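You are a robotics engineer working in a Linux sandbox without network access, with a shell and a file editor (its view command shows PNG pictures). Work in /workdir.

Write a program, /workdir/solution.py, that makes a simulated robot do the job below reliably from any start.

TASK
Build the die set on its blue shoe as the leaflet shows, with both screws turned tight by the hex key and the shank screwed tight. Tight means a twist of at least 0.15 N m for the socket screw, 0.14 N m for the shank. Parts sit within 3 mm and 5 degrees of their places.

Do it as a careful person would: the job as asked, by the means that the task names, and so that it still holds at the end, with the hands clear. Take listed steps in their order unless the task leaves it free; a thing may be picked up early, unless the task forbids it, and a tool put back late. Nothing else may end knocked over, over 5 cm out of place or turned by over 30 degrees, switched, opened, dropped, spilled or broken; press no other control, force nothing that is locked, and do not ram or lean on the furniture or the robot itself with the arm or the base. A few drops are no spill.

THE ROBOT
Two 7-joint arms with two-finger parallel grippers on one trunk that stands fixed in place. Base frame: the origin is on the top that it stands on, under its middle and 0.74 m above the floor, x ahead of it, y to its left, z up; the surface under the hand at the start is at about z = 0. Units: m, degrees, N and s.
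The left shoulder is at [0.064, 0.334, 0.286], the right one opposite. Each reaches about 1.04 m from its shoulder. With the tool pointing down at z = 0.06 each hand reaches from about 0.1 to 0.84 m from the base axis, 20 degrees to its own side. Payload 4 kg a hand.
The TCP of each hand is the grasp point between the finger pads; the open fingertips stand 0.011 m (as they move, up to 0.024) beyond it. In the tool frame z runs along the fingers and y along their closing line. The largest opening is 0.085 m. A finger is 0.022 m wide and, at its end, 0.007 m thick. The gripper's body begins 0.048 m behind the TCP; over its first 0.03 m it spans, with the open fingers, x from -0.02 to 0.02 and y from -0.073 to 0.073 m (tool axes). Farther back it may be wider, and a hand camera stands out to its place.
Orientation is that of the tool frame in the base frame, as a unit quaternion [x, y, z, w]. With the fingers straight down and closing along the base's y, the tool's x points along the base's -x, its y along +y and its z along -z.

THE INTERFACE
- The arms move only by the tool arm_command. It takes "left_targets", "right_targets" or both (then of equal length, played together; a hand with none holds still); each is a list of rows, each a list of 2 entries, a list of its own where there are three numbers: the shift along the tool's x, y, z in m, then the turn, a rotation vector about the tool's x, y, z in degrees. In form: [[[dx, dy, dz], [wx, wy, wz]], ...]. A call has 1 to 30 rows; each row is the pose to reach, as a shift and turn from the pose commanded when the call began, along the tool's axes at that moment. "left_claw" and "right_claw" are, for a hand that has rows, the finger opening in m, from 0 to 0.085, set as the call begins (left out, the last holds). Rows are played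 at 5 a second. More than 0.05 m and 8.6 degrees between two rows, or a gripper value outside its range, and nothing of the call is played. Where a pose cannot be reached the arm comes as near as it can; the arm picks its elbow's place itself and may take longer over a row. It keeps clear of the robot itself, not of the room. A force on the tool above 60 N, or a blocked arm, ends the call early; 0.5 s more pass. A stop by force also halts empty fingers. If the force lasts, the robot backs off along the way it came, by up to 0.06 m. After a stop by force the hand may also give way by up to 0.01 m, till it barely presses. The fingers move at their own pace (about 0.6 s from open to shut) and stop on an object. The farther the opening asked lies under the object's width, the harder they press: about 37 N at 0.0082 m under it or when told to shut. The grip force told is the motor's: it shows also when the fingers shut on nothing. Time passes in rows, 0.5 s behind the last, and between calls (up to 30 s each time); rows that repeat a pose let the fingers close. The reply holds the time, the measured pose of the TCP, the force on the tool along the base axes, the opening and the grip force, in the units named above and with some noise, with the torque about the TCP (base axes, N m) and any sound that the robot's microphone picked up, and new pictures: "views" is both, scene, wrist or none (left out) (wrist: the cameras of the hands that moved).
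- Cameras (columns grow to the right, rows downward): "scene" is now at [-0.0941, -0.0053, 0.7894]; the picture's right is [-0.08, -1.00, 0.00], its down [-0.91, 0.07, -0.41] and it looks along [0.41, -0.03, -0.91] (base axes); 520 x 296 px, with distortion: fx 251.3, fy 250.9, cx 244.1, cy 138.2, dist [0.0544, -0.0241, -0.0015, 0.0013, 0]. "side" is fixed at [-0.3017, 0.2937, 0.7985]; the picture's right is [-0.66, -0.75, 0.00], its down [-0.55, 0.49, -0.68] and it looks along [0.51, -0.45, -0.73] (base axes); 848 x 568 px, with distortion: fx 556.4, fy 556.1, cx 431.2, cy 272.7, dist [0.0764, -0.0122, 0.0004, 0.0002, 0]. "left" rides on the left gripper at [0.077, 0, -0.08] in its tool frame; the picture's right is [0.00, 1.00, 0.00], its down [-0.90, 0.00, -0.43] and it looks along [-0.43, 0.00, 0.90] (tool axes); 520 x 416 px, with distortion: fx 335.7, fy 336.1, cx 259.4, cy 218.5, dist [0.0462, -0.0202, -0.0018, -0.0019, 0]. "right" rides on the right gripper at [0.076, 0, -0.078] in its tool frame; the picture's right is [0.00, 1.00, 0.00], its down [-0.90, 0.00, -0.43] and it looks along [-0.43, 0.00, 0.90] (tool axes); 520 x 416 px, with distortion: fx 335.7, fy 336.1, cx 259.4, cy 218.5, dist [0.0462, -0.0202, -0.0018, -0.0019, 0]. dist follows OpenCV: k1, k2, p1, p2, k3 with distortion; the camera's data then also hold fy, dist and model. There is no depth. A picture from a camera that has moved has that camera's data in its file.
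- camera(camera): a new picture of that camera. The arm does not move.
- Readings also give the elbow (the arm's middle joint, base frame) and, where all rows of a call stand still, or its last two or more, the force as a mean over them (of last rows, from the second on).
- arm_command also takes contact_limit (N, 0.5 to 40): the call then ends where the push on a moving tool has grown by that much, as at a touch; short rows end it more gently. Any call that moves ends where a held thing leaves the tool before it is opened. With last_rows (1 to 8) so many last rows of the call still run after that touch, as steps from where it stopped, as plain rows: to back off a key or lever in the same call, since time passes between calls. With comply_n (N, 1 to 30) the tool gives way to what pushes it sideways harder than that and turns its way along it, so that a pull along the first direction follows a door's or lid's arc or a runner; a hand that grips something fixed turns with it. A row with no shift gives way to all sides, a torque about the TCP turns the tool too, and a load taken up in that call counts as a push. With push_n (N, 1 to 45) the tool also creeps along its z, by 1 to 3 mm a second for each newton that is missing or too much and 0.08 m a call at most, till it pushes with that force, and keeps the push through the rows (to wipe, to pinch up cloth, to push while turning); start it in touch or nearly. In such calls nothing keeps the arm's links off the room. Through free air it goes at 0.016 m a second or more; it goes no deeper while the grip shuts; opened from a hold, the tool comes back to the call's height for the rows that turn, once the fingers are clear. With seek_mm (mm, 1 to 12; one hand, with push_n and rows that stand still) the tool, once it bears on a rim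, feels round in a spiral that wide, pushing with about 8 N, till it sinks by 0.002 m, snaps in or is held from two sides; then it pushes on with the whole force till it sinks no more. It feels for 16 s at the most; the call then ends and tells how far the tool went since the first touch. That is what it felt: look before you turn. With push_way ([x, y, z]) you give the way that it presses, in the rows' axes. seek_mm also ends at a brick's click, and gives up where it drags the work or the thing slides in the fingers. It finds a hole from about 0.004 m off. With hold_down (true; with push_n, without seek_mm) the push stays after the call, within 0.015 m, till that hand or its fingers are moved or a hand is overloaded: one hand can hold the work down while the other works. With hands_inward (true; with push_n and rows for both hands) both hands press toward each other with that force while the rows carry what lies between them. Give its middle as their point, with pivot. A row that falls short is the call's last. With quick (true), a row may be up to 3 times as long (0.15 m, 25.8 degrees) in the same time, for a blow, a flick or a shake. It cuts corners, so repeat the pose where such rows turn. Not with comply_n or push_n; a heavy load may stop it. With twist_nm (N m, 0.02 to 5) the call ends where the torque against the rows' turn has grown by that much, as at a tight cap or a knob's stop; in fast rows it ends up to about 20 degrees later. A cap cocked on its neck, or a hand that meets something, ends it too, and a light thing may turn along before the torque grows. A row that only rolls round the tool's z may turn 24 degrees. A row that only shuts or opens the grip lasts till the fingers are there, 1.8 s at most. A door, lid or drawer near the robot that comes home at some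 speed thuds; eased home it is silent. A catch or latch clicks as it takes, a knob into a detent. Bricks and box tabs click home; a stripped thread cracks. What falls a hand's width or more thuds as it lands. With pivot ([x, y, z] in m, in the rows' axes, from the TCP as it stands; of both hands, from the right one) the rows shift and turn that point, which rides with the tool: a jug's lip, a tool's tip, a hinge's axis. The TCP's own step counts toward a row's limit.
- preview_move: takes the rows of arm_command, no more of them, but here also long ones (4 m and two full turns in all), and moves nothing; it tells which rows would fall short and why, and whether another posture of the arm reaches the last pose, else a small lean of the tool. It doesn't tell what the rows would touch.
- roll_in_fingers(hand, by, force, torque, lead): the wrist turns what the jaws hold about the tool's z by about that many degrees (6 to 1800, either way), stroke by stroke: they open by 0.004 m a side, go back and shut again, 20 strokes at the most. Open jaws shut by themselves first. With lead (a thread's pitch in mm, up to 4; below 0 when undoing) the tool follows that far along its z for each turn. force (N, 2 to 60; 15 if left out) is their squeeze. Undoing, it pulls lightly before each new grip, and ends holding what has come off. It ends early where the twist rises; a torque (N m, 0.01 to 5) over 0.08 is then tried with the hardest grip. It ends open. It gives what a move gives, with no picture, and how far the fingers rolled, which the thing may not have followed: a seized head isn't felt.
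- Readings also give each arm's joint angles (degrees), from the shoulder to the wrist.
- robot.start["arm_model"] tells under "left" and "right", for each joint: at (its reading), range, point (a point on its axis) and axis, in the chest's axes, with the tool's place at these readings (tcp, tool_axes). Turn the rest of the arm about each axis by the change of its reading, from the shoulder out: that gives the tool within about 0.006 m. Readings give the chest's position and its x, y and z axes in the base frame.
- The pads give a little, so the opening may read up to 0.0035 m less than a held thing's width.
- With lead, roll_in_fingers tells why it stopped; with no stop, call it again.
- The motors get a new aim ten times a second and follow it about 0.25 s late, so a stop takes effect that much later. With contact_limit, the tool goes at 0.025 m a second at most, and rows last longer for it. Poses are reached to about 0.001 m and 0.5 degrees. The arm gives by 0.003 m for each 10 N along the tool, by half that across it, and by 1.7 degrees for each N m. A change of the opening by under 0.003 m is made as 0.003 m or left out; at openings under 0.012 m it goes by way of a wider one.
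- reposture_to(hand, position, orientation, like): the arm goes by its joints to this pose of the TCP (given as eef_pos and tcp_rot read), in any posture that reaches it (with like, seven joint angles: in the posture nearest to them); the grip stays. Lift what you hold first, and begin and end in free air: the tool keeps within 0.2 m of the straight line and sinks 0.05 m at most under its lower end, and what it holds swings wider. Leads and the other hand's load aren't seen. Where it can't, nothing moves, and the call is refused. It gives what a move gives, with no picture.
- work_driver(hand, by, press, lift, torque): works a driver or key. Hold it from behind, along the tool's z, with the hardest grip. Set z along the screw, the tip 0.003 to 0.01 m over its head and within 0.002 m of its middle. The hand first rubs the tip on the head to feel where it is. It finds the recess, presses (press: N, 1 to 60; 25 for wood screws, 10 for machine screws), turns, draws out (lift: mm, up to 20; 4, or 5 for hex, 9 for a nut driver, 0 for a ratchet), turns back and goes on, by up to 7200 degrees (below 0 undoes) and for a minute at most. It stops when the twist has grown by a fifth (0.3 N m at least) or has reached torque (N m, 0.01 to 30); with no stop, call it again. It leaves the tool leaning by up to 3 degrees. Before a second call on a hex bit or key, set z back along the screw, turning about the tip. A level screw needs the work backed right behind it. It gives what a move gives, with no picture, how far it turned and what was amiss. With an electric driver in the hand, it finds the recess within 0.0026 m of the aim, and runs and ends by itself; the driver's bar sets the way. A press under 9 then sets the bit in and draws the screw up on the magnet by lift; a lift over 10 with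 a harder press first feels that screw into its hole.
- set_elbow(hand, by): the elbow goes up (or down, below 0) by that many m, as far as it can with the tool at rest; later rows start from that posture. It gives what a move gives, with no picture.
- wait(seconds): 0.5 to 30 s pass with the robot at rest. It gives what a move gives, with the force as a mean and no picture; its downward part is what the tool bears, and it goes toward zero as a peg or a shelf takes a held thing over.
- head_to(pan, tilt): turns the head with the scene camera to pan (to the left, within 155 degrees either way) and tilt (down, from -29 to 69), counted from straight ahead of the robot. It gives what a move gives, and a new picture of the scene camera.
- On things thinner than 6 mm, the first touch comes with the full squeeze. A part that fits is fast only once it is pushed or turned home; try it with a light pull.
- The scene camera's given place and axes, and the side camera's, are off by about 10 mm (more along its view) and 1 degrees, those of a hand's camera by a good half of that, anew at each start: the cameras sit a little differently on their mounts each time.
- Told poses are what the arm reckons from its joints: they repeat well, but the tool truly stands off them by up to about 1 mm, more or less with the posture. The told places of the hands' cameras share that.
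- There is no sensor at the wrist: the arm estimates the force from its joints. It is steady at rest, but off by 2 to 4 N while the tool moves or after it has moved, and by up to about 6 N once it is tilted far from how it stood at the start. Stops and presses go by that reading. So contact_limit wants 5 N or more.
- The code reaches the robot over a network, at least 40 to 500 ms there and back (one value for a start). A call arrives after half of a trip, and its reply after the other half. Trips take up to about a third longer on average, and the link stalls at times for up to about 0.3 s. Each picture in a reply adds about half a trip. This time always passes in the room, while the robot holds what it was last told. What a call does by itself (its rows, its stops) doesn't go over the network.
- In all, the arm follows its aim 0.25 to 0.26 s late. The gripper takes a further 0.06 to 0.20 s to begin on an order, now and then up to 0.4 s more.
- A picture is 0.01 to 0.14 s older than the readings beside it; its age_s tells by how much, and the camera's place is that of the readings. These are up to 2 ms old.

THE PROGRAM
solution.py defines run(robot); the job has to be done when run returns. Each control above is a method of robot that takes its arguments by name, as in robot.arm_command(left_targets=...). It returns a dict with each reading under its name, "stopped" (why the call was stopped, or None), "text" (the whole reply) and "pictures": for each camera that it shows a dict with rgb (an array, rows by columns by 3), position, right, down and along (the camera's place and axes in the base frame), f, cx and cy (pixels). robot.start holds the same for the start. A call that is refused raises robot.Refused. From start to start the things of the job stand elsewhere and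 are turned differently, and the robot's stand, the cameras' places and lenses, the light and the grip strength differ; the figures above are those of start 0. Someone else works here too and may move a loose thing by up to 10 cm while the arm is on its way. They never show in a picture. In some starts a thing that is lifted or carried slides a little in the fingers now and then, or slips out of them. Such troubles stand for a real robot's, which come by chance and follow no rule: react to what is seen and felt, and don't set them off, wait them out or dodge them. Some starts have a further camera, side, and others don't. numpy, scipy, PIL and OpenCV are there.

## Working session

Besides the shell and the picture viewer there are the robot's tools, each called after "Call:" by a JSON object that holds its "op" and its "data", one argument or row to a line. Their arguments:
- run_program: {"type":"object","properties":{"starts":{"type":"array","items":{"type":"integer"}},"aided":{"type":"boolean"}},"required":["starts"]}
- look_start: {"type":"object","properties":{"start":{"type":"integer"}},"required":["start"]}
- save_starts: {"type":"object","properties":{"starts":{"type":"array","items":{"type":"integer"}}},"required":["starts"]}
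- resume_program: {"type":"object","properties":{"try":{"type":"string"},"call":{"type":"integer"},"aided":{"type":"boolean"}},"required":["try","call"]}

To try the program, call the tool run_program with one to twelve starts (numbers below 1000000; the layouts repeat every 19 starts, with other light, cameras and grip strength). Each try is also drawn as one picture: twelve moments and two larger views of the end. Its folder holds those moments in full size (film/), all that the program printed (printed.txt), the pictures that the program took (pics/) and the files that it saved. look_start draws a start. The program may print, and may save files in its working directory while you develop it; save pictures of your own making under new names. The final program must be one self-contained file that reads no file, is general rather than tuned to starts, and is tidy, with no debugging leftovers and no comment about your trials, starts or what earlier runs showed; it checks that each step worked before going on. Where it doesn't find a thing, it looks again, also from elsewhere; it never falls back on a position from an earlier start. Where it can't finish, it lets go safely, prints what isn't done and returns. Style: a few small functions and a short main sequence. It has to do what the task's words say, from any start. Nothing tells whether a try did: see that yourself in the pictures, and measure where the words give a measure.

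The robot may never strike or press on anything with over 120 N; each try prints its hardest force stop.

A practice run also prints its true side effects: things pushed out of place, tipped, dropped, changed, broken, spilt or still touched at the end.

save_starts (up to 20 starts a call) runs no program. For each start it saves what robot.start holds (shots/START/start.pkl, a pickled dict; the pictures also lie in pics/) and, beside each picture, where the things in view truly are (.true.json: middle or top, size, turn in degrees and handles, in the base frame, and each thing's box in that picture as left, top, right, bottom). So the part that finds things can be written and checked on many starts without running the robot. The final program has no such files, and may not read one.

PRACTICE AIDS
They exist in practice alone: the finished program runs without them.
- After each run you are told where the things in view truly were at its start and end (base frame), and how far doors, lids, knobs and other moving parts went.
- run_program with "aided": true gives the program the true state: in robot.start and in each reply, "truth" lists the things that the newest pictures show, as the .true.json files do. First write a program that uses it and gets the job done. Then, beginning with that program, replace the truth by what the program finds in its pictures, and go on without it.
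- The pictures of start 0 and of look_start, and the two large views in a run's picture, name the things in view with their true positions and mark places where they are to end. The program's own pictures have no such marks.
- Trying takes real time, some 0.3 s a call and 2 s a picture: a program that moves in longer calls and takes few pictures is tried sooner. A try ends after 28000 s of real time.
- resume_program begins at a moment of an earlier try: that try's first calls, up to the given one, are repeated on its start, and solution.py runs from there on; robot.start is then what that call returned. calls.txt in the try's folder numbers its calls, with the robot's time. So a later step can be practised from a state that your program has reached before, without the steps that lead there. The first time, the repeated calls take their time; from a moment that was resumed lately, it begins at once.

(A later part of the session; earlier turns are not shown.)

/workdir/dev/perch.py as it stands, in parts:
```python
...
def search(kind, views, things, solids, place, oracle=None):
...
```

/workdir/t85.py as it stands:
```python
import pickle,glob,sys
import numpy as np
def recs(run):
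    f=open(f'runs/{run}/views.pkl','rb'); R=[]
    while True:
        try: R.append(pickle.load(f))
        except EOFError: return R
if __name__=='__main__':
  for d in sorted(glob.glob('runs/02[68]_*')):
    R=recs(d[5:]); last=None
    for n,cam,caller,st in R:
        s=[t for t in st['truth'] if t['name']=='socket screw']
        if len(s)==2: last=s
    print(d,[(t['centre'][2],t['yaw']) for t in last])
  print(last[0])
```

```bash
cd /workdir; cat > t91.py <<'E'
from t85 import recs
import glob, numpy as np, sys, re
# per stroke near the seat: row of the stop, screw turn relative to the shoe, shoe turn
for d in sorted(glob.glob(sys.argv[1])):
    R=recs(d[5:]); seq={}; shoe=[]
    for n,cam,caller,st in R:
        if caller not in ('line_up_key','hover','take','sits'): continue
        sh=[t for t in st['truth'] if t['name']=='die shoe']
        if not sh: continue
        sh=sh[0]; shoe.append((n,sh['yaw'])); a=np.radians(sh['yaw'])
        for t in st['truth']:
            if t['name']=='socket screw' and t['tilt']<3 and 0.03<t['centre'][2]<0.042:
                k=int(np.dot(np.array(t['centre'][:2])-sh['centre'][:2],[np.cos(a),np.sin(a)])>0); y=t['yaw']-sh['yaw']
                v=seq.setdefault(k,[(n,y,0)]); b=v[-1]; v.append((n,y,b[2]+(b[1]-y+60)%360-60))
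    out=[]
    for l in open(d+'/log.txt'):
        if 'twist_n' in l:
            n=int(l[1:].split()[0]); row=re.search(r'row (\d+)',l); row=row.group(1) if row else '-'
            at=lambda v,after: ([x for x in v if x[0]>n][:1] if after else [x for x in v if x[0]<=n][-1:])
            xy=re.search(r'load \[ *(\S+)',l); 
            ks=[k for k in seq if at(seq[k],0) and at(seq[k],1)]
            k=max(ks,key=lambda k:(abs(at(seq[k],1)[0][2]-at(seq[k],0)[0][2]),(float(xy.group(1))>0)==k if xy else 0))
            th=at(seq[k],1)[0][2]; ds=at(shoe,0)[0][1]-at(shoe,1)[0][1] if at(shoe,1) else 0
            if th>2160 or row!='-': out.append(f"{'ab'[k]}r{row}:{th-2160:.0f}"+(f"/S{ds:.0f}" if ds else ''))
    print(d[5:],' '.join(out))
E
python3 t91.py 'runs/037_*'; python3 t91.py 'runs/028_*'
```

```text
037_start84 br18:-1323 br21:20 br8:26/S1 br8:29/S2 ar30:8 ar18:17 ar5:27/S1
037_start85 br11:26 br5:30/S4 br6:32/S4 ar9:26 ar3:29 ar3:33/S1
037_start86 br8:15 br10:26 br3:32 br4:35/S2 ar19:22 ar20:27/S3 ar7:32/S3
037_start87 br17:17 br4:27 br5:32/S5 ar23:25 ar10:32/S4 ar3:34/S3
037_start88 br8:-1099 br26:9 br6:19 br6:21 ar24:-55 ar12:23 ar7:34/S2
037_start89 br-:4 br4:17 br5:26 br6:30/S1 br7:34/S4 br7:34/S6 ar-:7 ar4:21 ar5:27/S1 ar6:31/S2 ar6:32/S7
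037_start90 br6:21 br7:26 br8:29/S2 br8:32/S1 br9:33/S6 br9:34/S3 ar13:14 ar8:27 ar9:31/S2 ar9:33/S3
037_start91 br19:5 br7:24 br9:34/S2 br-:34 br10:36/S5 br10:37/S4 ar3:-2160/S7 ar22:23 ar9:29 ar10:29/S8
028_start134 br5:8 br5:12 ar7:-436 ar28:25
028_start71 br4:13 br5:15 ar30:11 ar3:19
028_start72 br7:21 br9:33 ar5:19 ar6:27
028_start74 br7:21 br8:28/S1 ar7:16 ar8:21
028_start75 br-:8/S1 br4:21 br5:25 ar23:-1458 ar7:13 ar8:23
028_start78 br14:20 br8:25 ar21:-577 ar8:-331
028_start79 br14:26 br8:31/S4 br9:32/S5 ar9:16 ar3:26
028_start80 br13:20 br21:27 ar16:27 ar10:31/S3
028_start81 br9:17 br4:25 ar7:24 ar8:29/S5
028_start82 br29:22 br9:27/S2 ar14:26 ar8:29/S4
028_start83 br-:7 br4:21 br5:28 ar13:24 ar7:29/S2
028_start96 
```

```bash
cd /workdir; ls; cat dev/e_build.py
```

```text
build.py
dev
drops23.pkl
drops23_true.pkl
ed.py
fix6.pkl
held17.pkl
held22.pkl
keylog.py
klog.py
mk_drop.py
mk_drop2.py
mont.py
old17
old21
old22
old23
old24
old28
p1.py
p2.py
p5.py
p6.py
pa.txt
pb.txt
pics
plan_test.py
runs
sh_a.pkl
sh_b.pkl
shots
sits22.pkl
solution.py
start0
t1.py
t10.py
t11.py
t12.py
t13.py
t14.py
t15.py
t16.py
t17.py
t18.py
t19.py
t2.py
t20.py
t21.py
t22.py
t23.py
t24.py
t25.py
t26.py
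t3.py
t30.py
t31.py
t32.py
t33.py
t34.py
t35.py
t36.py
t37.py
t38.py
t39.py
t4.py
t40.py
t41.py
t42.py
t43.py
t44.py
t45.py
t46.py
t47.py
t48.py
t49.py
t5.py
t50.py
t51.py
t52.py
t53.py
t54.py
t55.py
t56.py
t57.py
t58.py
t59.py
t6.py
t60.py
t61.py
t62.py
t63.py
t64.py
t65.py
t66.py
t67.py
t68.py
t69.py
t7.py
t70.py
t71.py
t72.py
t73.py
t74.py
t75.py
t8.py
t80.py
t81.py
t82.py
t83.py
t84.py
t85.py
t86.py
t87.py
t88.py
t89.py
t9.py
t90.py
t91.py
tools_truth.py
unused.py
v
# ---------------------------------------------------------------- building the die

STROKE, PRESS, SCREW_TWIST, SHANK_TWIST = 248, 7, 0.33, 0.3
SEATED_SCREW = 0.01


def sits(bench, arm, thing):
    """Whether a part is seen in its place, from where the hand is or else from above."""
    yaw = heading(thing.middle - arm.shoulder)
    for pose in [arm.pose] + [downward(thing.middle + UP * 0.12, yaw + spin) for spin in (0, 90, -90)]:
        seen = Thing(thing.kind, thing.pose)
        if (bench.try_to_go(arm, pose) and shows([bench.view(arm.name)], [seen], bench.solids(thing), 0.2)
                and norm(seen.middle - thing.middle) < (0.0016 if thing.kind == "screw" else 0.003)):
            return True
    return False


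def fit_part(bench, kind, place, entry, free=0.0):
    """Puts a part's foot at a place on the shoe. It meets its guide at the height entry, and is let go
    from free above its place (mm)."""
    depth, free = (entry - place[2]) * MM, free * MM
    above = shift(z=free) @ bench.die[0].pose @ shift(*np.array(place) * MM)
    goals = [above @ turn(z=yaw) for yaw in range(0, 360, KINDS[kind].symmetry or 20)]
    plan = fetch(bench, kind, goals, depth - free + HOVER)
    arm = plan.arm
    goal = bring(bench, arm, [plan.goal] + easiest(arm, goals), depth - free + HOVER)
    seat, firm = inv(bench.die[0].pose) @ shift(z=-free) @ goal, arm.pose[2, 2] < -0.8
    with suppress(Slip):  # from right over its place it may well drop into it
        if not any(sink(arm, line_up(bench, arm, seat, depth), depth, free, firm, attempt) for attempt in range(4)):
            raise Trouble(f"the {kind} does not go in")
    let_go(arm, max(depth, LIFT))
    bench.die.append(Thing(kind, bench.die[0].pose @ seat))
    if not sits(bench, arm, bench.die[-1]):
        bench.die.pop()
        raise Trouble(f"the {kind} is not in its place")


def reach_over(bench, place, opening):
    """Brings a hand, pointing down, to just over a place on the die; tells the arm and its pose at that place."""
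    for arm in sorted(bench.arms, key=lambda arm: arm is not bench.working):
        bench.use(arm)
        arm.fingers(opening)
        poses = [downward(apply(bench.die[0].pose, place), yaw) for yaw in range(0, 360, 30)]
        for pose in sorted(poses, key=lambda pose: awkwardness(arm, pose)):
            before = bench.die[0].pose
            if (room(arm, shift(z=0.004) @ pose, LIFT, opening, bench.obstacles(arm)) > 0.002
                    and bench.try_to_go(arm, shift(z=LIFT) @ pose)):
                if not shows([bench.view(arm.name)], bench.die, bench.solids(*bench.die)):
                    raise Trouble("the shoe is not where it was")
                return arm, bench.die[0].pose @ inv(before) @ pose
    raise Trouble("the die cannot be reached")


def press_bush(bench):
    """Presses the bush flush with the die block, with the shut fingertips."""
    bench.die[-1].pose = bench.die[0].pose @ shift(z=0.02)
    arm, flush = reach_over(bench, UP * (0.036 + fingertip(0)), 0)
    arm.move(shift(z=0.022) @ flush)
    arm.feel(shift(z=-0.002) @ flush, 10, 0.003)
    arm.push(45)
    arm.push(5, 4)
    if arm.pose[2, 3] > flush[2, 3] + 0.0015:
        raise Trouble("the bush does not go home")
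    arm.move(shift(z=LIFT) @ arm.pose)


def slant(arm):
    """By how many degrees the load's axis is off the fingers'."""
    return np.degrees(np.arccos(min(-arm.grip[2, 2], 1)))


def aim_key(bench, head):
    """Brings the key over a screw's head (a pose in the shoe's frame), wound back for a stroke, and tells where the
    head is. A key that has tilted or crept far in the fingers is taken anew from its stand."""
    for _ in range(6):
        pose = bench.die[0].pose @ head
        if not bench.working.load:
            pick_up_key(bench)
            fetch(bench, "hex key", [pose @ turn(z=yaw) for yaw in range(0, 360, 20)], HOVER + 0.005)
        arm = bench.working
        goal = line_up_key(bench, arm, head @ turn(z=STROKE / 2 - arm.polar(pose @ inv(arm.grip))[5]))
        if slant(arm) < 15 and norm(apply(arm.grip, UP * arm.hold) - UP * 0.004) < 0.009:
            return goal
        stow_key(bench, arm)
    raise Trouble("the hex key does not stay straight in the fingers")


def straighten_key(arm):
    """Swings the hand, with an eased grip, about the key's handle till it is in line with the key, which the screw
    holds by its tip."""
    handle = apply(arm.grip, UP * arm.hold)
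    grip = shift(*handle) @ swing(arm.grip[:3, 2], -UP) @ shift(*-handle) @ arm.grip
    arm.move(shift(z=0.0015) @ arm.pose)
    arm.fingers(arm.opening - 0.001)
    arm.move(arm.load.pose @ inv(grip), step=0.0002)
    arm.grip = grip
    arm.fingers(0)


def turn_key(arm, goal, screw):
    """Sets the key on a screw's head and, if it has not missed that, makes one stroke under a light press.
    Tells whether the screw was felt to be tight."""
    def sunk():
        return SEATED_SCREW + screw.height - arm.load.pose[2, 3]

    arm.move(shift(z=0.004) @ goal @ inv(arm.grip), step=0.005)
    arm.push(PRESS, 14)
    if sunk() > 0.0065:
        return False
    tip = shift(z=arm.load.pose[2, 3] - goal[2, 3]) @ goal
    rows = arm.rows([tip @ turn(z=-angle) @ inv(arm.grip) for angle in np.linspace(4, STROKE, 30)])
    stopped = arm.command(rows, push_n=PRESS, twist_nm=SCREW_TWIST)
    tight = "torque" in stopped and 0.002 < sunk() < 0.0065 and slant(arm) < 6
    if slant(arm) > 4 and sunk() < 0.0065:
        straighten_key(arm)
    return tight


def drive(bench, screw):
    """Turns a screw with the key till three strokes in a row stop by its twist, as a key that binds may stop one.
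    A stroke is a little over four sixths of a turn, so that the key drops into the socket again early in the next."""
    head, stops = inv(bench.die[0].pose) @ shift(*screw.pose[:3, 3] + UP * screw.height), 0
    for stroke in range(32):
        goal, arm = aim_key(bench, head @ scatter(stroke - 20)), bench.working
        stops = stops + 1 if turn_key(arm, goal, screw) else 0
        arm.move(shift(z=goal[2, 3] + HOVER - arm.load.pose[2, 3]) @ arm.pose, step=0.01)
        if stops == 3:
            screw.pose = shift(z=SEATED_SCREW - screw.pose[2, 3]) @ screw.pose
            return
    raise Trouble("a screw does not come tight")


def tighten_screws(bench):
    for screw in [thing for thing in bench.die if thing.kind == "screw"]:
        if screw.pose[2, 3] > SEATED_SCREW + 0.001:
            drive(bench, screw)
    if bench.working.load:
        stow_key(bench, bench.working)
    bench.dismiss_idle()
    pick_up_key(bench)


def twist_home(arm):
    """Twists with the hardest grip till the fingers slide, then eases the top plate back to the middle of its play."""
    arm.follow(line(arm.pose, arm.pose @ turn(z=-24)))
    arm.fingers(0)
    arm.command(arm.rows([arm.pose @ turn(z=angle) for angle in (*range(3, 25, 3), 24, 24, 21, 21)]))
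    let_go(arm)


def screw_on_shank(bench):
    arm, pick = reach_over(bench, UP * (0.117 + fingertip(0.02)), 0.02 + PLAY)
    close_on(arm, pick, 0.02, "shank")
    arm.push(4, 4)
    replies = (arm.read(arm.robot.roll_in_fingers(hand=arm.name, by=1440, force=20, torque=SHANK_TWIST, lead=2))
               for _ in range(4))
    if not any("rose to the torque" in reply["text"] for reply in replies):
        raise Trouble("the shank does not come tight")
    twist_home(arm)
    bench.die[-1].pose = shift(z=0.083 - bench.die[-1].pose[2, 3]) @ bench.die[-1].pose
    if not sits(bench, arm, bench.die[-1]):
        raise Trouble("the shank is not in its place")


STEPS = {
    "die block": (fit_part, "die block", (0, 0, 20), 42),
    "bush": (fit_part, "bush", (0, 0, 33), 36, 0.5),
    "pressing the bush": (press_bush,),
    "stripper plate": (fit_part, "stripper plate", (0, 0, 36), 42),
    "first screw": (fit_part, "screw", (*TAPPED[0], 17), 48, 11),
    "second screw": (fit_part, "screw", (*TAPPED[1], 17), 48, 11),
    "tightening the screws": (tighten_screws,),
    "thin pillar": (fit_part, "thin pillar", (-56, 0, 3), 20),
    "thick pillar": (fit_part, "thick pillar", (56, 0, 3), 20),
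    "first spring": (fit_part, "spring", (-56, 0, 20), 103),
    "second spring": (fit_part, "spring", (56, 0, 20), 103),
    "top plate": (fit_part, "top plate", (0, 0, 70), 103),
    "punch": (fit_part, "punch", (0, 0, 44), 90.5, 6),
    "shank": (fit_part, "shank", (0, 0, 88), 96.5),
    "screwing the shank tight": (screw_on_shank,),
}


def free_hand(bench):
    """Backs the working hand out upward, and sets down what it still holds."""
    arm = bench.working
    load, arm.load = arm.load, None
    if load:
        arm.fingers(0)
    if not load or arm.opening < 0.003:
        return let_go(arm, max(0.15 - arm.pose[2, 3], 0.01))
    arm.load = load
    arm.follow(line(arm.pose, shift(z=max(0.115 - load.pose[2, 3], 0.005)) @ arm.pose, 0.015))
    if by_handle(arm):
        return stow_key(bench, arm)
    tilts = [tilt for tilt in load.shape.rests if tilt or load.kind != "hex key"]
    goals = [goal for tilt in tilts for poses in open_places(bench, load, tilt) for goal in easiest(arm, poses)]
    set_down(bench, arm, bring(bench, arm, goals, LIFT))


def carry_out(bench, name):
    """Does a step; after a mishap frees the hand, looks the bench over and tries again."""
    action, *details = STEPS[name]
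    for attempt in range(7):
        for arm in bench.arms:
            arm.retries = attempt
        try:
            if attempt:
                free_hand(bench)
                survey(bench)
            return action(bench, *details)
        except (Trouble, bench.robot.Refused) as trouble:
            reason = trouble
    raise Trouble(reason)


def withdraw(bench):
    """Empties the hand and sends the arms home. What finds no proper place is lowered where it is till it bears."""
    arm = bench.working
    for last_resort in (False, False, True):
        with suppress(Trouble, bench.robot.Refused):
            if last_resort and arm.load:
                arm.feel(shift(z=-0.13) @ arm.pose, 7)
                let_go(arm)
            free_hand(bench)
            bench.dismiss_idle()
            return bench.go(arm, arm.home)
    print("The arms could not be withdrawn.")


def run(robot):
    bench, left = Bench(robot), list(STEPS)
    try:
        find_bearings(bench)
        spread_arms(bench)
        find_leaflet(bench)
        survey(bench)
        while left:
            carry_out(bench, left[0])
            left.pop(0)
    except (Trouble, robot.Refused) as trouble:
        print(f"Stopped because {trouble}. Not done: {', '.join(left)}.")
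    withdraw(bench)
```

```bash
cd /workdir; cat t91.py; python3 t91.py 'runs/037_*' | head -150
```

```text
from t85 import recs
import glob, numpy as np, sys, re
# per stroke near the seat: row of the stop, screw turn relative to the shoe, shoe turn
for d in sorted(glob.glob(sys.argv[1])):
    R=recs(d[5:]); seq={}; shoe=[]
    for n,cam,caller,st in R:
        if caller not in ('line_up_key','hover','take','sits'): continue
        sh=[t for t in st['truth'] if t['name']=='die shoe']
        if not sh: continue
        sh=sh[0]; shoe.append((n,sh['yaw'])); a=np.radians(sh['yaw'])
        for t in st['truth']:
            if t['name']=='socket screw' and t['tilt']<3 and 0.03<t['centre'][2]<0.042:
                k=int(np.dot(np.array(t['centre'][:2])-sh['centre'][:2],[np.cos(a),np.sin(a)])>0); y=t['yaw']-sh['yaw']
                v=seq.setdefault(k,[(n,y,0)]); b=v[-1]; v.append((n,y,b[2]+(b[1]-y+60)%360-60))
    out=[]
    for l in open(d+'/log.txt'):
        if 'twist_n' in l:
            n=int(l[1:].split()[0]); row=re.search(r'row (\d+)',l); row=row.group(1) if row else '-'
            at=lambda v,after: ([x for x in v if x[0]>n][:1] if after else [x for x in v if x[0]<=n][-1:])
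            xy=re.search(r'load \[ *(\S+)',l); 
            ks=[k for k in seq if at(seq[k],0) and at(seq[k],1)]
            k=max(ks,key=lambda k:(abs(at(seq[k],1)[0][2]-at(seq[k],0)[0][2]),(float(xy.group(1))>0)==k if xy else 0))
            th=at(seq[k],1)[0][2]; ds=at(shoe,0)[0][1]-at(shoe,1)[0][1] if at(shoe,1) else 0
            if th>2160 or row!='-': out.append(f"{'ab'[k]}r{row}:{th-2160:.0f}"+(f"/S{ds:.0f}" if ds else ''))
    print(d[5:],' '.join(out))
037_start84 br18:-1323 br21:20 br8:26/S1 br8:29/S2 ar30:8 ar18:17 ar5:27/S1
037_start85 br11:26 br5:30/S4 br6:32/S4 ar9:26 ar3:29 ar3:33/S1
037_start86 br8:15 br10:26 br3:32 br4:35/S2 ar19:22 ar20:27/S3 ar7:32/S3
037_start87 br17:17 br4:27 br5:32/S5 ar23:25 ar10:32/S4 ar3:34/S3
037_start88 br8:-1099 br26:9 br6:19 br6:21 ar24:-55 ar12:23 ar7:34/S2
037_start89 br-:4 br4:17 br5:26 br6:30/S1 br7:34/S4 br7:34/S6 ar-:7 ar4:21 ar5:27/S1 ar6:31/S2 ar6:32/S7
037_start90 br6:21 br7:26 br8:29/S2 br8:32/S1 br9:33/S6 br9:34/S3 ar13:14 ar8:27 ar9:31/S2 ar9:33/S3
037_start91 br19:5 br7:24 br9:34/S2 br-:34 br10:36/S5 br10:37/S4 ar3:-2160/S7 ar22:23 ar9:29 ar10:29/S8
```

```bash
cd /workdir; cat dev/wrap.py; cat build.py; cat ed.py
```

```text
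# ================================================================ development wrapper (not part of the final file)
import pickle as _pk, time as _time, traceback as _tb, re as _re
np.set_printoptions(precision=1, suppress=True, linewidth=200)
_NAMES = {'die shoe': 'shoe', 'die bush': 'bush', 'die spring': 'spring', 'socket screw': 'screw'}
_S = dict(n=0, t=0.0, truth=[], bench=None, recs=[], quiet=False)
def P(*a): print(f"[{_S['n']} {_S['t']:.0f}s]", *a, file=open('log.txt', 'a'))
def _special(text):
    return ' | '.join(l for l in text.split('\n') if l.strip() and not _re.match(r'^(time_s|left_|right_|left joints|right joints|chest |head pan|truth|\s|New picture|Picture)', l))[:420]
class _Robot:
    def __init__(s, robot): s.r = robot; s.start = robot.start; s.Refused = robot.Refused
    def __getattr__(s, name):
        f = getattr(s.r, name)
        def call(**k):
            try: r = f(**k)
            except Exception as e:
                _S['n'] += 1; P('REFUSED', name, str(e)[:300]); raise
            _S['n'] += 1; _S['t'] = r.get('time_s', _S['t'])
            if r.get('pictures') and 'truth' in r: _S['truth'] = r['truth']
            opts = {a: b for a, b in k.items() if 'targets' not in a and a != 'push_way'}
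            hand = k.get('hand') or ('left' if 'left_targets' in k else 'right')
            if name == 'preview_move':
                if 'fall short' in r['text']: P('preview:', r['text'][:200].replace('\n', ' '))
            elif name not in ('camera', 'set_elbow', 'head_to') and (r.get('stopped') or set(opts) - {hand + '_claw'} or opts.get(hand + '_claw') == 0 or 'sound' in r['text'].lower()):
                b = _S['bench']; a = b.arms[hand == 'right']; ld = ''
                if a.load:
                    p = shift(*r[hand + '_eef_pos']); p[:3, :3] = Rotation.from_quat(r[hand + '_tcp_rot']).as_matrix()
                    q = inv(b.die[0].pose) @ p @ a.grip; ld = f"load {q[:3, 3] * 1000} tilt {np.degrees(np.arccos(min(q[2, 2], 1))):.1f}"
                P(' ', name[:8], hand[0], ' '.join(f'{x[:7]}={y}' for x, y in opts.items() if x != 'hand'), f"z={r[hand + '_eef_pos'][2] * 1000:.1f} F={np.array(r[hand + '_force'])}{f" T={r[hand + '_torque'][2]:.2f}" if 'twist_nm' in k else ''} w={r[hand + '_grip_width'] * 1000:.1f}", ld, _special(r['text']))
            return r
        return call
def _err(thing):
    c = [t for t in _S['truth'] if _NAMES.get(t['name'], t['name']) == thing.kind]
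    if not c: return ''
    t = min(c, key=lambda t: norm(thing.middle - t['centre']))
    return f"err {(thing.middle - t['centre']) * 1000} tilt {t['tilt']}" + (f" yaw {(heading(thing.pose[:, 0]) - t['yaw'] + 90) % 180 - 90:.1f}" if thing.shape.symmetry else '')
def _state(b): return dict(die=[(t.kind, t.pose) for t in b.die], loose=[(t.kind, t.pose) for t in b.loose], fixed=[tuple(s) for s in b.fixed], racks={k: [tuple(s) for s in v] for k, v in b.racks.items()}, frame=b.frame, stand=b.stand, working=b.arms.index(b.working),
                           arms=[dict(home=a.home, mount=a.mount, grip=a.grip, hold=a.hold, pose=a.pose, elbow=a.elbow, opening=a.opening, load=(a.load.kind, a.load.pose) if a.load else None) for a in b.arms], n=_S['n'], truth=_S['truth'])
def _restore(b, st):
    b.die = [Thing(*t) for t in st['die']]; b.loose = [Thing(k, p @ turn(z=90 * (abs(p[2, 0]) > 0.5))) for k, p in st['loose']]; b.fixed = [Solid(*s) for s in st['fixed']]
    b.racks = {k: [Solid(*s) for s in v] for k, v in st['racks'].items()}; b.frame = st['frame']; b.stand = st.get('stand') if 'hold' in st['arms'][0] else None; b.working = b.arms[st['working']]
    for a, d in zip(b.arms, st['arms']):
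        a.home, a.mount, a.grip, a.pose, a.elbow, a.opening = d['home'], d['mount'], d['grip'], d['pose'], d['elbow'], d['opening']
        a.hold = d.get('hold')
        a.load = None if d['load'] is None else b.loose.pop(d['load']) if isinstance(d['load'], int) else Thing(*d['load'])
def _patch(name, after=None, before=None):
    f = globals()[name]
    def g(*a, **k):
        if before: before(*a, **k)
        t0 = _time.process_time(); r = f(*a, **k); _S['cpu'] = _time.process_time() - t0
        if after: after(r, *a, **k)
        return r
    globals()[name] = g
_init = Bench.__init__
def _binit(s, robot): _init(s, robot); _S['bench'] = s
Bench.__init__ = _binit
_view = Bench.view
def _bview(s, camera, picture=None):
    v = _view(s, camera, picture)
    _pk.dump((_S['n'], camera, _tb.extract_stack()[-2].name, _state(s)), open('views.pkl', 'ab')); return v
Bench.view = _bview
def _tinit(s, text): Exception.__init__(s, text); P('TROUBLE', text)
Trouble.__init__ = _tinit
def _before_step(b, name):
    _pk.dump(_state(b), open(f"state_{name.replace(' ', '_')}.pkl", 'wb')); P('==', name)
    if name == STOP_AT: raise SystemExit
_patch('carry_out', before=_before_step)
_patch('take_stock', lambda r, b, v: P('stock: missing', r, len(v), 'views', f"{_S['cpu']:.0f}s", '; '.join(f"{t.kind} {t.middle[:2] * 1000}" + ('' if t.upright else ' L') for t in b.die[:1] + b.loose)))
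_patch('choose', lambda p, b, t, *a: P(' choose', t.kind, f"{_S['cpu']:.1f}s", p and f"{p.arm.name} w {p.grasp.width * 1000:.0f} bother {p.grasp.bother} pitch {np.degrees(np.arcsin(p.grasp.pick[2, 0])):.0f} spin {p.arm.polar(p.grasp.pick)[5]:.0f} -> pitch {np.degrees(np.arcsin((p.goal @ inv(p.grasp.grip))[2, 0])):.0f} spin {p.arm.polar(p.goal @ inv(p.grasp.grip))[5]:.0f}"))
exec(EXTRA)
_run = run
def run(robot):
    try:
        if RESUME:
            st = _pk.load(open(f"/workdir/runs/{RESUME[0]}/state_{RESUME[1].replace(' ', '_')}.pkl", 'rb')); _S['n'] = st['n']
            first = _pk.load(open(f"/workdir/runs/{RESUME[0]}/start.pkl", 'rb')); _pk.dump(first, open('start.pkl', 'wb'))
            r = _Robot(robot); r.start = first; b = Bench(r); _restore(b, st)
            names = list(STEPS)
            for name in names[names.index(RESUME[1]):]: carry_out(b, name)
            withdraw(b)
        else:
            _pk.dump(dict(robot.start), open('start.pkl', 'wb'))
            _run(_Robot(robot))
        P('END')
    except SystemExit:
        P('EXIT')
    except Exception:
        P(_tb.format_exc()); print('CRASH', _tb.format_exc()[-300:])
"""python3 build.py final | dev [stop=STEP] [resume=RUN:STEP]"""
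import sys, glob, pickle
core='\n\n\n'.join(open(p).read().strip() for p in sorted(glob.glob('dev/[a-e]_*.py')))+'\n'
if sys.argv[1]=='final': open('solution.py','w').write(core)
else:
    o=dict(a.split('=',1) for a in sys.argv[2:]); res=tuple(o['resume'].split(':')) if 'resume' in o else None
    open('solution.py','w').write(core+f"\n\nSTOP_AT={o.get('stop')!r}\nRESUME={res!r}\nEXTRA={open('dev/extra.py').read()!r}\n"+open('dev/wrap.py').read())
    if res: print('call',pickle.load(open(f"runs/{res[0]}/state_{res[1].replace(' ','_')}.pkl",'rb'))['n'])
compile(open('solution.py').read(),'solution.py','exec')
def sub(f,a,b):
    f='dev/'+{'a':'a_world','b':'b_arm','c':'c_eyes','d':'d_bench','e':'e_build'}.get(f,f)+'.py'
    s=open(f).read(); assert s.count(a)==1,(f,s.count(a),a); open(f,'w').write(s.replace(a,b))
def between(f,a,z,b):
    f='dev/'+{'a':'a_world','b':'b_arm','c':'c_eyes','d':'d_bench','e':'e_build'}.get(f,f)+'.py'
    s=open(f).read(); assert s.count(a)==1,(f,s.count(a),a); i=s.index(a); j=s.index(z,i+1) if z else len(s); open(f,'w').write(s[:i]+b+s[j:])
```

```bash
cd /workdir; for r in 037_start89 037_start90 037_start91; do echo "== $r"; grep -n "twist_n" runs/$r/log.txt | cut -c1-330; done
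```

```text
== 037_start89
73:[325 487s]   arm_comm r push_n=7 twist_n=0.33 z=169.8 F=[ 0.  -0.8  6. ] T=0.06 w=16.5 load [20.7 13.9 58.5] tilt 0.2 
77:[337 513s]   arm_comm r push_n=7 twist_n=0.33 z=168.7 F=[ 0.4 -0.8  6.3] T=-0.15 w=16.5 load [21.4 14.5 57.3] tilt 0.1 
81:[349 539s]   arm_comm r push_n=7 twist_n=0.33 z=167.6 F=[0.5 0.1 8.2] T=-0.08 w=16.5 load [21.5 14.5 56.3] tilt 0.1 
85:[361 564s]   arm_comm r push_n=7 twist_n=0.33 z=166.6 F=[-0.3 -0.6  8.5] T=-0.03 w=16.5 load [21.1 15.2 55.4] tilt 0.1 
89:[373 590s]   arm_comm r push_n=7 twist_n=0.33 z=165.8 F=[ 0.2 -2.2  7.2] T=-0.16 w=16.5 load [21.7 14.8 54.9] tilt 0.2 
93:[385 620s]   arm_comm r push_n=7 twist_n=0.33 z=164.7 F=[0.1 0.1 5.5] T=-0.11 w=16.5 load [21.1 15.3 54. ] tilt 0.2 
97:[397 646s]   arm_comm r push_n=7 twist_n=0.33 z=163.9 F=[-0.3 -0.6  7.7] T=-0.13 w=16.5 load [21.2 14.6 53.2] tilt 0.1 
101:[409 673s]   arm_comm r push_n=7 twist_n=0.33 z=163.1 F=[ 0.1 -0.1  6.8] T=-0.13 w=16.5 load [21.  14.5 52.5] tilt 0.2 
107:[428 710s]   arm_comm r push_n=7 twist_n=0.33 z=160.1 F=[ 1.  -0.4  7. ] T=0.21 w=16.5 load [20.8 15.1 51.6] tilt 0.5 
111:[440 730s]   arm_comm r push_n=7 twist_n=0.33 z=160.5 F=[ 1.8  0.2 -0.6] T=0.10 w=16.5 load [20.8 13.2 51.9] tilt 0.2 stopped in row 4 (right hand): the torque grew by the amount asked; the commanded pose is now the measured one
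117:[458 758s]   arm_comm r push_n=7 twist_n=0.33 z=160.0 F=[ 0.6  0.  -0.2] T=0.05 w=16.5 load [19.4 13.3 52.2] tilt 0.2 stopped in row 5 (right hand): the torque grew by the amount asked; the commanded pose is now the measured one
139:[534 867s]   arm_comm r push_n=7 twist_n=0.33 z=162.8 F=[0.2 0.6 0. ] T=0.08 w=16.7 load [21.1 13.5 52.2] tilt 0.2 stopped in row 6 (right hand): the torque grew by the amount asked; the commanded pose is now the measured one
143:[545 884s]   arm_comm r push_n=7 twist_n=0.33 z=162.4 F=[1.6 0.4 0.1] T=-0.05 w=16.5 load [20.9 13.2 51.5] tilt 0.0 stopped in row 7 (right hand): the torque grew by the amount asked; the commanded pose is now the measured one
148:[560 908s]   arm_comm r push_n=7 twist_n=0.33 z=164.7 F=[ 1.1  2.3 -0.9] T=-0.11 w=16.7 load [21.7 12.8 53. ] tilt 0.3 stopped in row 7 (right hand): the torque grew by the amount asked; the commanded pose is now the measured one
152:[571 932s]   arm_comm r push_n=7 twist_n=0.33 z=174.1 F=[ 0.6 -1.9  5.1] T=-0.01 w=16.5 load [-21.2 -12.8  61.9] tilt 0.5 
158:[590 969s]   arm_comm r push_n=7 twist_n=0.33 z=168.9 F=[ 0.2 -1.1  6.3] T=-0.23 w=16.5 load [-20.9 -12.3  56.9] tilt 0.2 
164:[609 1006s]   arm_comm r push_n=7 twist_n=0.33 z=167.1 F=[ 1.8 -0.1  6.1] T=-0.17 w=16.1 load [-22.  -10.8  56.5] tilt 0.6 
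169:[625 1038s]   arm_comm r push_n=7 twist_n=0.33 z=170.4 F=[ 0.5 -0.7  8.9] T=-0.21 w=16.5 load [-20.9 -13.3  59.5] tilt 0.1 
173:[637 1064s]   arm_comm r push_n=7 twist_n=0.33 z=169.2 F=[ 0.6 -1.   7.1] T=-0.07 w=16.5 load [-21.3 -13.3  58.9] tilt 0.2 
177:[649 1090s]   arm_comm r push_n=7 twist_n=0.33 z=164.5 F=[1.1 2.  5.8] T=0.03 w=16.5 load [-21.1 -14.1  54.4] tilt 0.2 
183:[668 1127s]   arm_comm r push_n=7 twist_n=0.33 z=163.3 F=[-0.8 -1.2  5.9] T=-0.21 w=16.5 load [-21.1 -13.7  53.2] tilt 0.1 
187:[680 1153s]   arm_comm r push_n=7 twist_n=0.33 z=162.4 F=[ 0.8 -1.   4.9] T=-0.10 w=16.5 load [-21.  -13.   52.8] tilt 0.5 
191:[692 1180s]   arm_comm r push_n=7 twist_n=0.33 z=161.8 F=[ 3.6 -0.7  5.4] T=-0.06 w=16.5 load [-21.9 -12.8  52.3] tilt 0.2 
195:[704 1208s]   arm_comm r push_n=7 twist_n=0.33 z=160.9 F=[-0.2 -1.6  6.2] T=0.13 w=16.5 load [-21.5 -13.4  51.6] tilt 0.4 
206:[741 1264s]   arm_comm r push_n=7 twist_n=0.33 z=160.4 F=[ 1.4 -0.2  0.3] T=-0.14 w=16.5 load [-21.3 -13.8  51.7] tilt 0.3 stopped in row 4 (right hand): the torque grew by the amount asked; the commanded pose is now the measured one
211:[756 1286s]   arm_comm r push_n=7 twist_n=0.33 z=162.2 F=[0.6 0.7 0.3] T=0.00 w=16.7 load [-21.7 -13.6  52.3] tilt 0.9 stopped in row 5 (right hand): the torque grew by the amount asked; the commanded pose is now the measured one
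215:[767 1304s]   arm_comm r push_n=7 twist_n=0.33 z=162.1 F=[ 0.8 -0.1 -0.4] T=-0.02 w=16.7 load [-21.7 -13.8  51.3] tilt 0.3 stopped in row 6 (right hand): the torque grew by the amount asked; the commanded pose is now the measured one
219:[778 1322s]   arm_comm r push_n=7 twist_n=0.33 z=162.0 F=[2.7 1.2 0.2] T=-0.05 w=16.7 load [-21.8 -13.2  51.4] tilt 0.5 stopped in row 6 (right hand): the torque grew by the amount asked; the commanded pose is now the measured one
== 037_start90
85:[406 722s]   arm_comm r push_n=7 twist_n=0.33 z=169.8 F=[ 0.5 -0.6  7. ] T=0.05 w=16.3 load [20.9 15.1 57.5] tilt 0.3 
89:[418 752s]   arm_comm r push_n=7 twist_n=0.33 z=168.9 F=[-0.4  0.1  4.9] T=-0.08 w=16.3 load [20.9 15.  56.6] tilt 0.2 
93:[430 782s]   arm_comm r push_n=7 twist_n=0.33 z=168.2 F=[-2.3  1.7  8.1] T=0.02 w=16.3 load [21.  14.3 55.9] tilt 0.1 
101:[456 836s]   arm_comm r push_n=7 twist_n=0.33 z=166.5 F=[-1.2 -0.6  5.7] T=0.10 w=16.3 load [21.3 13.9 54.7] tilt 0.2 
105:[468 866s]   arm_comm r push_n=7 twist_n=0.33 z=165.8 F=[-2.5  0.8  7.5] T=0.08 w=16.3 load [20.8 14.3 54.4] tilt 0.2 
112:[491 915s]   arm_comm r push_n=7 twist_n=0.33 z=164.5 F=[-2.3  1.1  7.7] T=0.00 w=16.3 load [21.1 12.9 52.9] tilt 0.3 
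116:[503 945s]   arm_comm r push_n=7 twist_n=0.33 z=163.5 F=[-0.7 -0.5  6.3] T=0.16 w=16.3 load [21.1 14.3 52.2] tilt 0.2 
120:[515 975s]   arm_comm r push_n=7 twist_n=0.33 z=162.8 F=[-0.4  0.2  5.9] T=0.08 w=16.3 load [21.8 15.7 51.5] tilt 0.5 
124:[527 1006s]   arm_comm r push_n=7 twist_n=0.33 z=161.6 F=[-0.9 -1.4  8.4] T=0.12 w=16.3 load [20.5 14.9 50.7] tilt 0.2 
128:[539 1031s]   arm_comm r push_n=7 twist_n=0.33 z=161.7 F=[-0.3 -0.5 -0.5] T=-0.04 w=16.8 load [20.8 14.7 50.6] tilt 0.4 stopped in row 6 (right hand): the torque grew by the amount asked; the commanded pose is now the measured one
132:[550 1052s]   arm_comm r push_n=7 twist_n=0.33 z=161.7 F=[-0.1  0.   0. ] T=0.09 w=16.8 load [20.9 13.8 51. ] tilt 0.2 stopped in row 7 (right hand): the torque grew by the amount asked; the commanded pose is now the measured one
140:[575 1099s]   arm_comm r push_n=7 twist_n=0.33 z=161.7 F=[ 0.4  0.2 -0.7] T=0.11 w=16.3 load [21.2 14.1 51.5] tilt 0.0 stopped in row 8 (right hand): the torque grew by the amount asked; the commanded pose is now the measured one
149:[604 1152s]   arm_comm r push_n=7 twist_n=0.33 z=163.3 F=[-0.6  0.   0.4] T=-0.04 w=16.3 load [21.  12.6 51.2] tilt 0.5 stopped in row 8 (right hand): the torque grew by the amount asked; the commanded pose is now the measured one
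156:[626 1193s]   arm_comm r push_n=7 twist_n=0.33 z=165.6 F=[ 0.4 -0.3  0.4] T=0.11 w=16.8 load [22.1 13.3 52.2] tilt 0.4 stopped in row 9 (right hand): the torque grew by the amount asked; the commanded pose is now the measured one
160:[637 1214s]   arm_comm r push_n=7 twist_n=0.33 z=164.9 F=[-0.7  0.1  0.2] T=0.05 w=16.8 load [21.8 13.7 51.7] tilt 0.5 stopped in row 9 (right hand): the torque grew by the amount asked; the commanded pose is now the measured one
167:[659 1259s]   arm_comm r push_n=7 twist_n=0.33 z=173.7 F=[0.3 0.7 8.5] T=-0.09 w=16.3 load [-21.1 -13.4  57.6] tilt 0.1 
171:[671 1289s]   arm_comm r push_n=7 twist_n=0.33 z=172.8 F=[ 1.2 -0.4  7.4] T=0.00 w=16.3 load [-21.1 -13.5  56.7] tilt 0.3 
175:[683 1318s]   arm_comm r push_n=7 twist_n=0.33 z=171.8 F=[-0.6 -1.3  5.4] T=0.04 w=16.3 load [-21.7 -12.6  55.8] tilt 0.5 
179:[695 1348s]   arm_comm r push_n=7 twist_n=0.33 z=170.9 F=[-1.  -0.3  5.6] T=0.04 w=16.3 load [-21.1 -13.4  55.4] tilt 0.3 
183:[707 1378s]   arm_comm r push_n=7 twist_n=0.33 z=169.8 F=[-0.5 -0.6  5.9] T=0.08 w=16.3 load [-21.1 -13.1  54.3] tilt 0.3 
189:[726 1421s]   arm_comm r push_n=7 twist_n=0.33 z=168.3 F=[-1.6 -0.1  7.4] T=-0.01 w=16.3 load [-20.5 -13.2  53.8] tilt 0.3 
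194:[742 1458s]   arm_comm r push_n=7 twist_n=0.33 z=167.1 F=[0.  0.2 5.8] T=0.05 w=16.3 load [-21.3 -13.2  52.7] tilt 0.3 
198:[754 1488s]   arm_comm r push_n=7 twist_n=0.33 z=166.2 F=[ 0.7 -1.4  4.9] T=0.05 w=16.3 load [-20.9 -13.4  51.5] tilt 0.2 
202:[766 1518s]   arm_comm r push_n=7 twist_n=0.33 z=165.2 F=[ 0.6 -1.2  7.2] T=-0.03 w=16.3 load [-22.3 -11.7  50.9] tilt 0.2 
212:[799 1582s]   arm_comm r push_n=7 twist_n=0.33 z=164.6 F=[-0.3  0.9 -0.9] T=-0.05 w=16.3 load [-21.2 -14.8  51.2] tilt 0.6 stopped in row 13 (right hand): the torque grew by the amount asked; the commanded pose is now the measured one
217:[814 1610s]   arm_comm r push_n=7 twist_n=0.33 z=166.5 F=[-0.1 -0.2 -0.6] T=0.12 w=16.8 load [-21.9 -13.5  51.9] tilt 0.3 stopped in row 8 (right hand): the torque grew by the amount asked; the commanded pose is now the measured one
221:[825 1631s]   arm_comm r push_n=7 twist_n=0.33 z=166.2 F=[ 1.1 -0.3  0.4] T=0.00 w=16.8 load [-21.5 -13.2  51. ] tilt 0.4 stopped in row 9 (right hand): the torque grew by the amount asked; the commanded pose is now the measured one
225:[836 1652s]   arm_comm r push_n=7 twist_n=0.33 z=166.1 F=[ 1.9 -0.3  0.1] T=0.03 w=16.8 load [-20.1 -13.5  51.1] tilt 0.4 stopped in row 9 (right hand): the torque grew by the amount asked; the commanded pose is now the measured one
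== 037_start91
84:[355 541s]   arm_comm r push_n=7 twist_n=0.33 z=170.9 F=[-0.5 -1.1  5.9] T=0.09 w=16.4 load [21.4 13.7 58.1] tilt 0.1 
88:[367 566s]   arm_comm r push_n=7 twist_n=0.33 z=169.8 F=[-1.9 -1.7  7.4] T=0.07 w=16.4 load [20.9 14.5 57.5] tilt 0.2 
92:[379 592s]   arm_comm r push_n=7 twist_n=0.33 z=169.3 F=[ 0.  -1.5  8.3] T=0.01 w=16.4 load [21.5 14.7 57. ] tilt 0.0 
96:[391 619s]   arm_comm r push_n=7 twist_n=0.33 z=168.1 F=[-2.8 -1.1  8.2] T=0.07 w=16.4 load [21.2 15.3 55.7] tilt 0.3 
100:[403 645s]   arm_comm r push_n=7 twist_n=0.33 z=166.8 F=[-0.1 -0.7  4. ] T=0.03 w=16.4 load [20.9 16.2 54.4] tilt 0.4 
104:[415 670s]   arm_comm r push_n=7 twist_n=0.33 z=166.3 F=[-3.2  1.2  8.3] T=0.06 w=16.4 load [20.9 13.  54.2] tilt 0.5 
110:[434 706s]   arm_comm r push_n=7 twist_n=0.33 z=165.3 F=[-3.   0.1  7.3] T=0.13 w=16.4 load [21.1 13.8 53.8] tilt 0.1 
114:[446 734s]   arm_comm r push_n=7 twist_n=0.33 z=164.4 F=[-2.6 -1.1  6.9] T=-0.01 w=16.4 load [21.2 14.  52.9] tilt 0.1 
118:[458 762s]   arm_comm r push_n=7 twist_n=0.33 z=163.5 F=[-0.4  0.8  6.6] T=-0.07 w=16.4 load [21.6 14.1 52.1] tilt 0.2 
130:[498 826s]   arm_comm r push_n=7 twist_n=0.33 z=163.3 F=[ 0.4 -0.1 -1. ] T=-0.01 w=16.1 load [20.5 14.7 51.8] tilt 0.3 stopped in row 19 (right hand): the torque grew by the amount asked; the commanded pose is now the measured one
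137:[520 859s]   arm_comm r push_n=7 twist_n=0.33 z=165.4 F=[-1.8 -0.5  0. ] T=-0.09 w=16.9 load [21.  14.4 52.2] tilt 0.4 stopped in row 7 (right hand): the torque grew by the amount asked; the commanded pose is now the measured one
141:[531 877s]   arm_comm r push_n=7 twist_n=0.33 z=165.0 F=[-3.  -0.8 -0.1] T=-0.13 w=16.9 load [19.9 13.4 51.5] tilt 0.2 stopped in row 9 (right hand): the torque grew by the amount asked; the commanded pose is now the measured one
145:[542 899s]   arm_comm r push_n=7 twist_n=0.33 z=169.6 F=[-1.4 -2.5  5.2] T=-0.05 w=16.4 load [22.9 15.  56.5] tilt 0.7 
151:[561 931s]   arm_comm r push_n=7 twist_n=0.33 z=165.3 F=[-2.2  1.1 -0.6] T=-0.04 w=16.9 load [20.4 13.7 52.6] tilt 0.2 stopped in row 10 (right hand): the torque grew by the amount asked; the commanded pose is now the measured one
155:[572 949s]   arm_comm r push_n=7 twist_n=0.33 z=165.2 F=[-1.1 -0.2  0.7] T=0.09 w=16.9 load [20.8 12.6 52.2] tilt 0.2 stopped in row 10 (right hand): the torque grew by the amount asked; the commanded pose is now the measured one
159:[583 964s]   arm_comm r push_n=7 twist_n=0.33 z=164.4 F=[-2.4  0.3 -0.1] T=-0.13 w=16.9 load [20.7 13.8 51.4] tilt 0.3 stopped in row 3 (right hand): the torque grew by the amount asked; the commanded pose is now the measured one
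163:[594 988s]   arm_comm r push_n=7 twist_n=0.33 z=170.6 F=[-0.4 -1.   5. ] T=0.11 w=16.4 load [-21.9 -12.1  57.8] tilt 0.7 
167:[606 1014s]   arm_comm r push_n=7 twist_n=0.33 z=169.9 F=[ 0.7 -0.1  4.7] T=-0.15 w=16.4 load [-21.9 -13.3  57.7] tilt 0.4 
171:[618 1041s]   arm_comm r push_n=7 twist_n=0.33 z=168.9 F=[-0.5 -1.   5.9] T=-0.12 w=16.4 load [-21.6 -12.1  57.1] tilt 0.7 
177:[637 1077s]   arm_comm r push_n=7 twist_n=0.33 z=167.3 F=[-0.3 -1.7  6.5] T=-0.09 w=16.4 load [-21.7 -12.6  55.8] tilt 0.6 
184:[660 1120s]   arm_comm r push_n=7 twist_n=0.33 z=167.5 F=[-2.1 -0.9  8.1] T=-0.16 w=16.4 load [-20.4 -14.1  55.3] tilt 0.1 
189:[676 1152s]   arm_comm r push_n=7 twist_n=0.33 z=166.2 F=[-1.  -1.   8.1] T=0.06 w=16.4 load [-21.1 -12.6  54.1] tilt 0.4 
193:[688 1179s]   arm_comm r push_n=7 twist_n=0.33 z=165.1 F=[-2.7 -1.7  7.5] T=0.04 w=16.4 load [-20.9 -12.   53.4] tilt 0.5 
201:[714 1226s]   arm_comm r push_n=7 twist_n=0.33 z=163.0 F=[-2.8 -0.6  7.9] T=0.01 w=16.4 load [-20.6 -14.3  52.7] tilt 0.2 
206:[730 1257s]   arm_comm r push_n=7 twist_n=0.33 z=161.7 F=[ 0.1 -1.3  5.4] T=-0.14 w=16.4 load [-21.6 -13.4  51.7] tilt 0.3 
210:[742 1281s]   arm_comm r push_n=7 twist_n=0.33 z=160.8 F=[-1.5  0.2  1.2] T=-0.11 w=16.4 load [-21.7 -13.6  51. ] tilt 0.4 stopped in row 22 (right hand): the torque grew by the amount asked; the commanded pose is now the measured one
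214:[753 1300s]   arm_comm r push_n=7 twist_n=0.33 z=160.8 F=[-1.   0.6 -0.2] T=-0.06 w=16.4 load [-21.3 -14.5  51. ] tilt 0.1 stopped in row 9 (right hand): the torque grew by the amount asked; the commanded pose is now the measured one
218:[764 1318s]   arm_comm r push_n=7 twist_n=0.33 z=160.8 F=[-1.4  0.5  1.3] T=0.01 w=16.4 load [-22.8 -14.9  51.6] tilt 0.4 stopped in row 10 (right hand): the torque grew by the amount asked; the commanded pose is now the measured one
```

```bash
cd /workdir; python3 t91.py 'runs/03[3-6]_*' | head -150; ls runs | tail -50
```

```text
024_start15
024_start16
024_start17
024_start18
024_start20
024_start22
024_start25
025_start20
026_start55
026_start63
026_start64
026_start65
026_start66
026_start67
026_start68
026_start69
026_start70
026_start73
026_start76
026_start77
027_start77
028_start134
028_start71
028_start72
028_start74
028_start75
028_start78
028_start79
028_start80
028_start81
028_start82
028_start83
028_start96
029_start78
030_start78
031_start74
032_start74
033_start78
034_start134
035_start74
036_start72
037_start84
037_start85
037_start86
037_start87
037_start88
037_start89
037_start90
037_start91
x78Traceback (most recent call last):
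  File "/workdir/t91.py", line 5, in <module>
    R=recs(d[5:]); seq={}; shoe=[]
  File "/workdir/t85.py", line 4, in recs
    f=open(f'runs/{run}/views.pkl','rb'); R=[]
FileNotFoundError: [Errno 2] No such file or directory: 'runs/033_start78/views.pkl'
```

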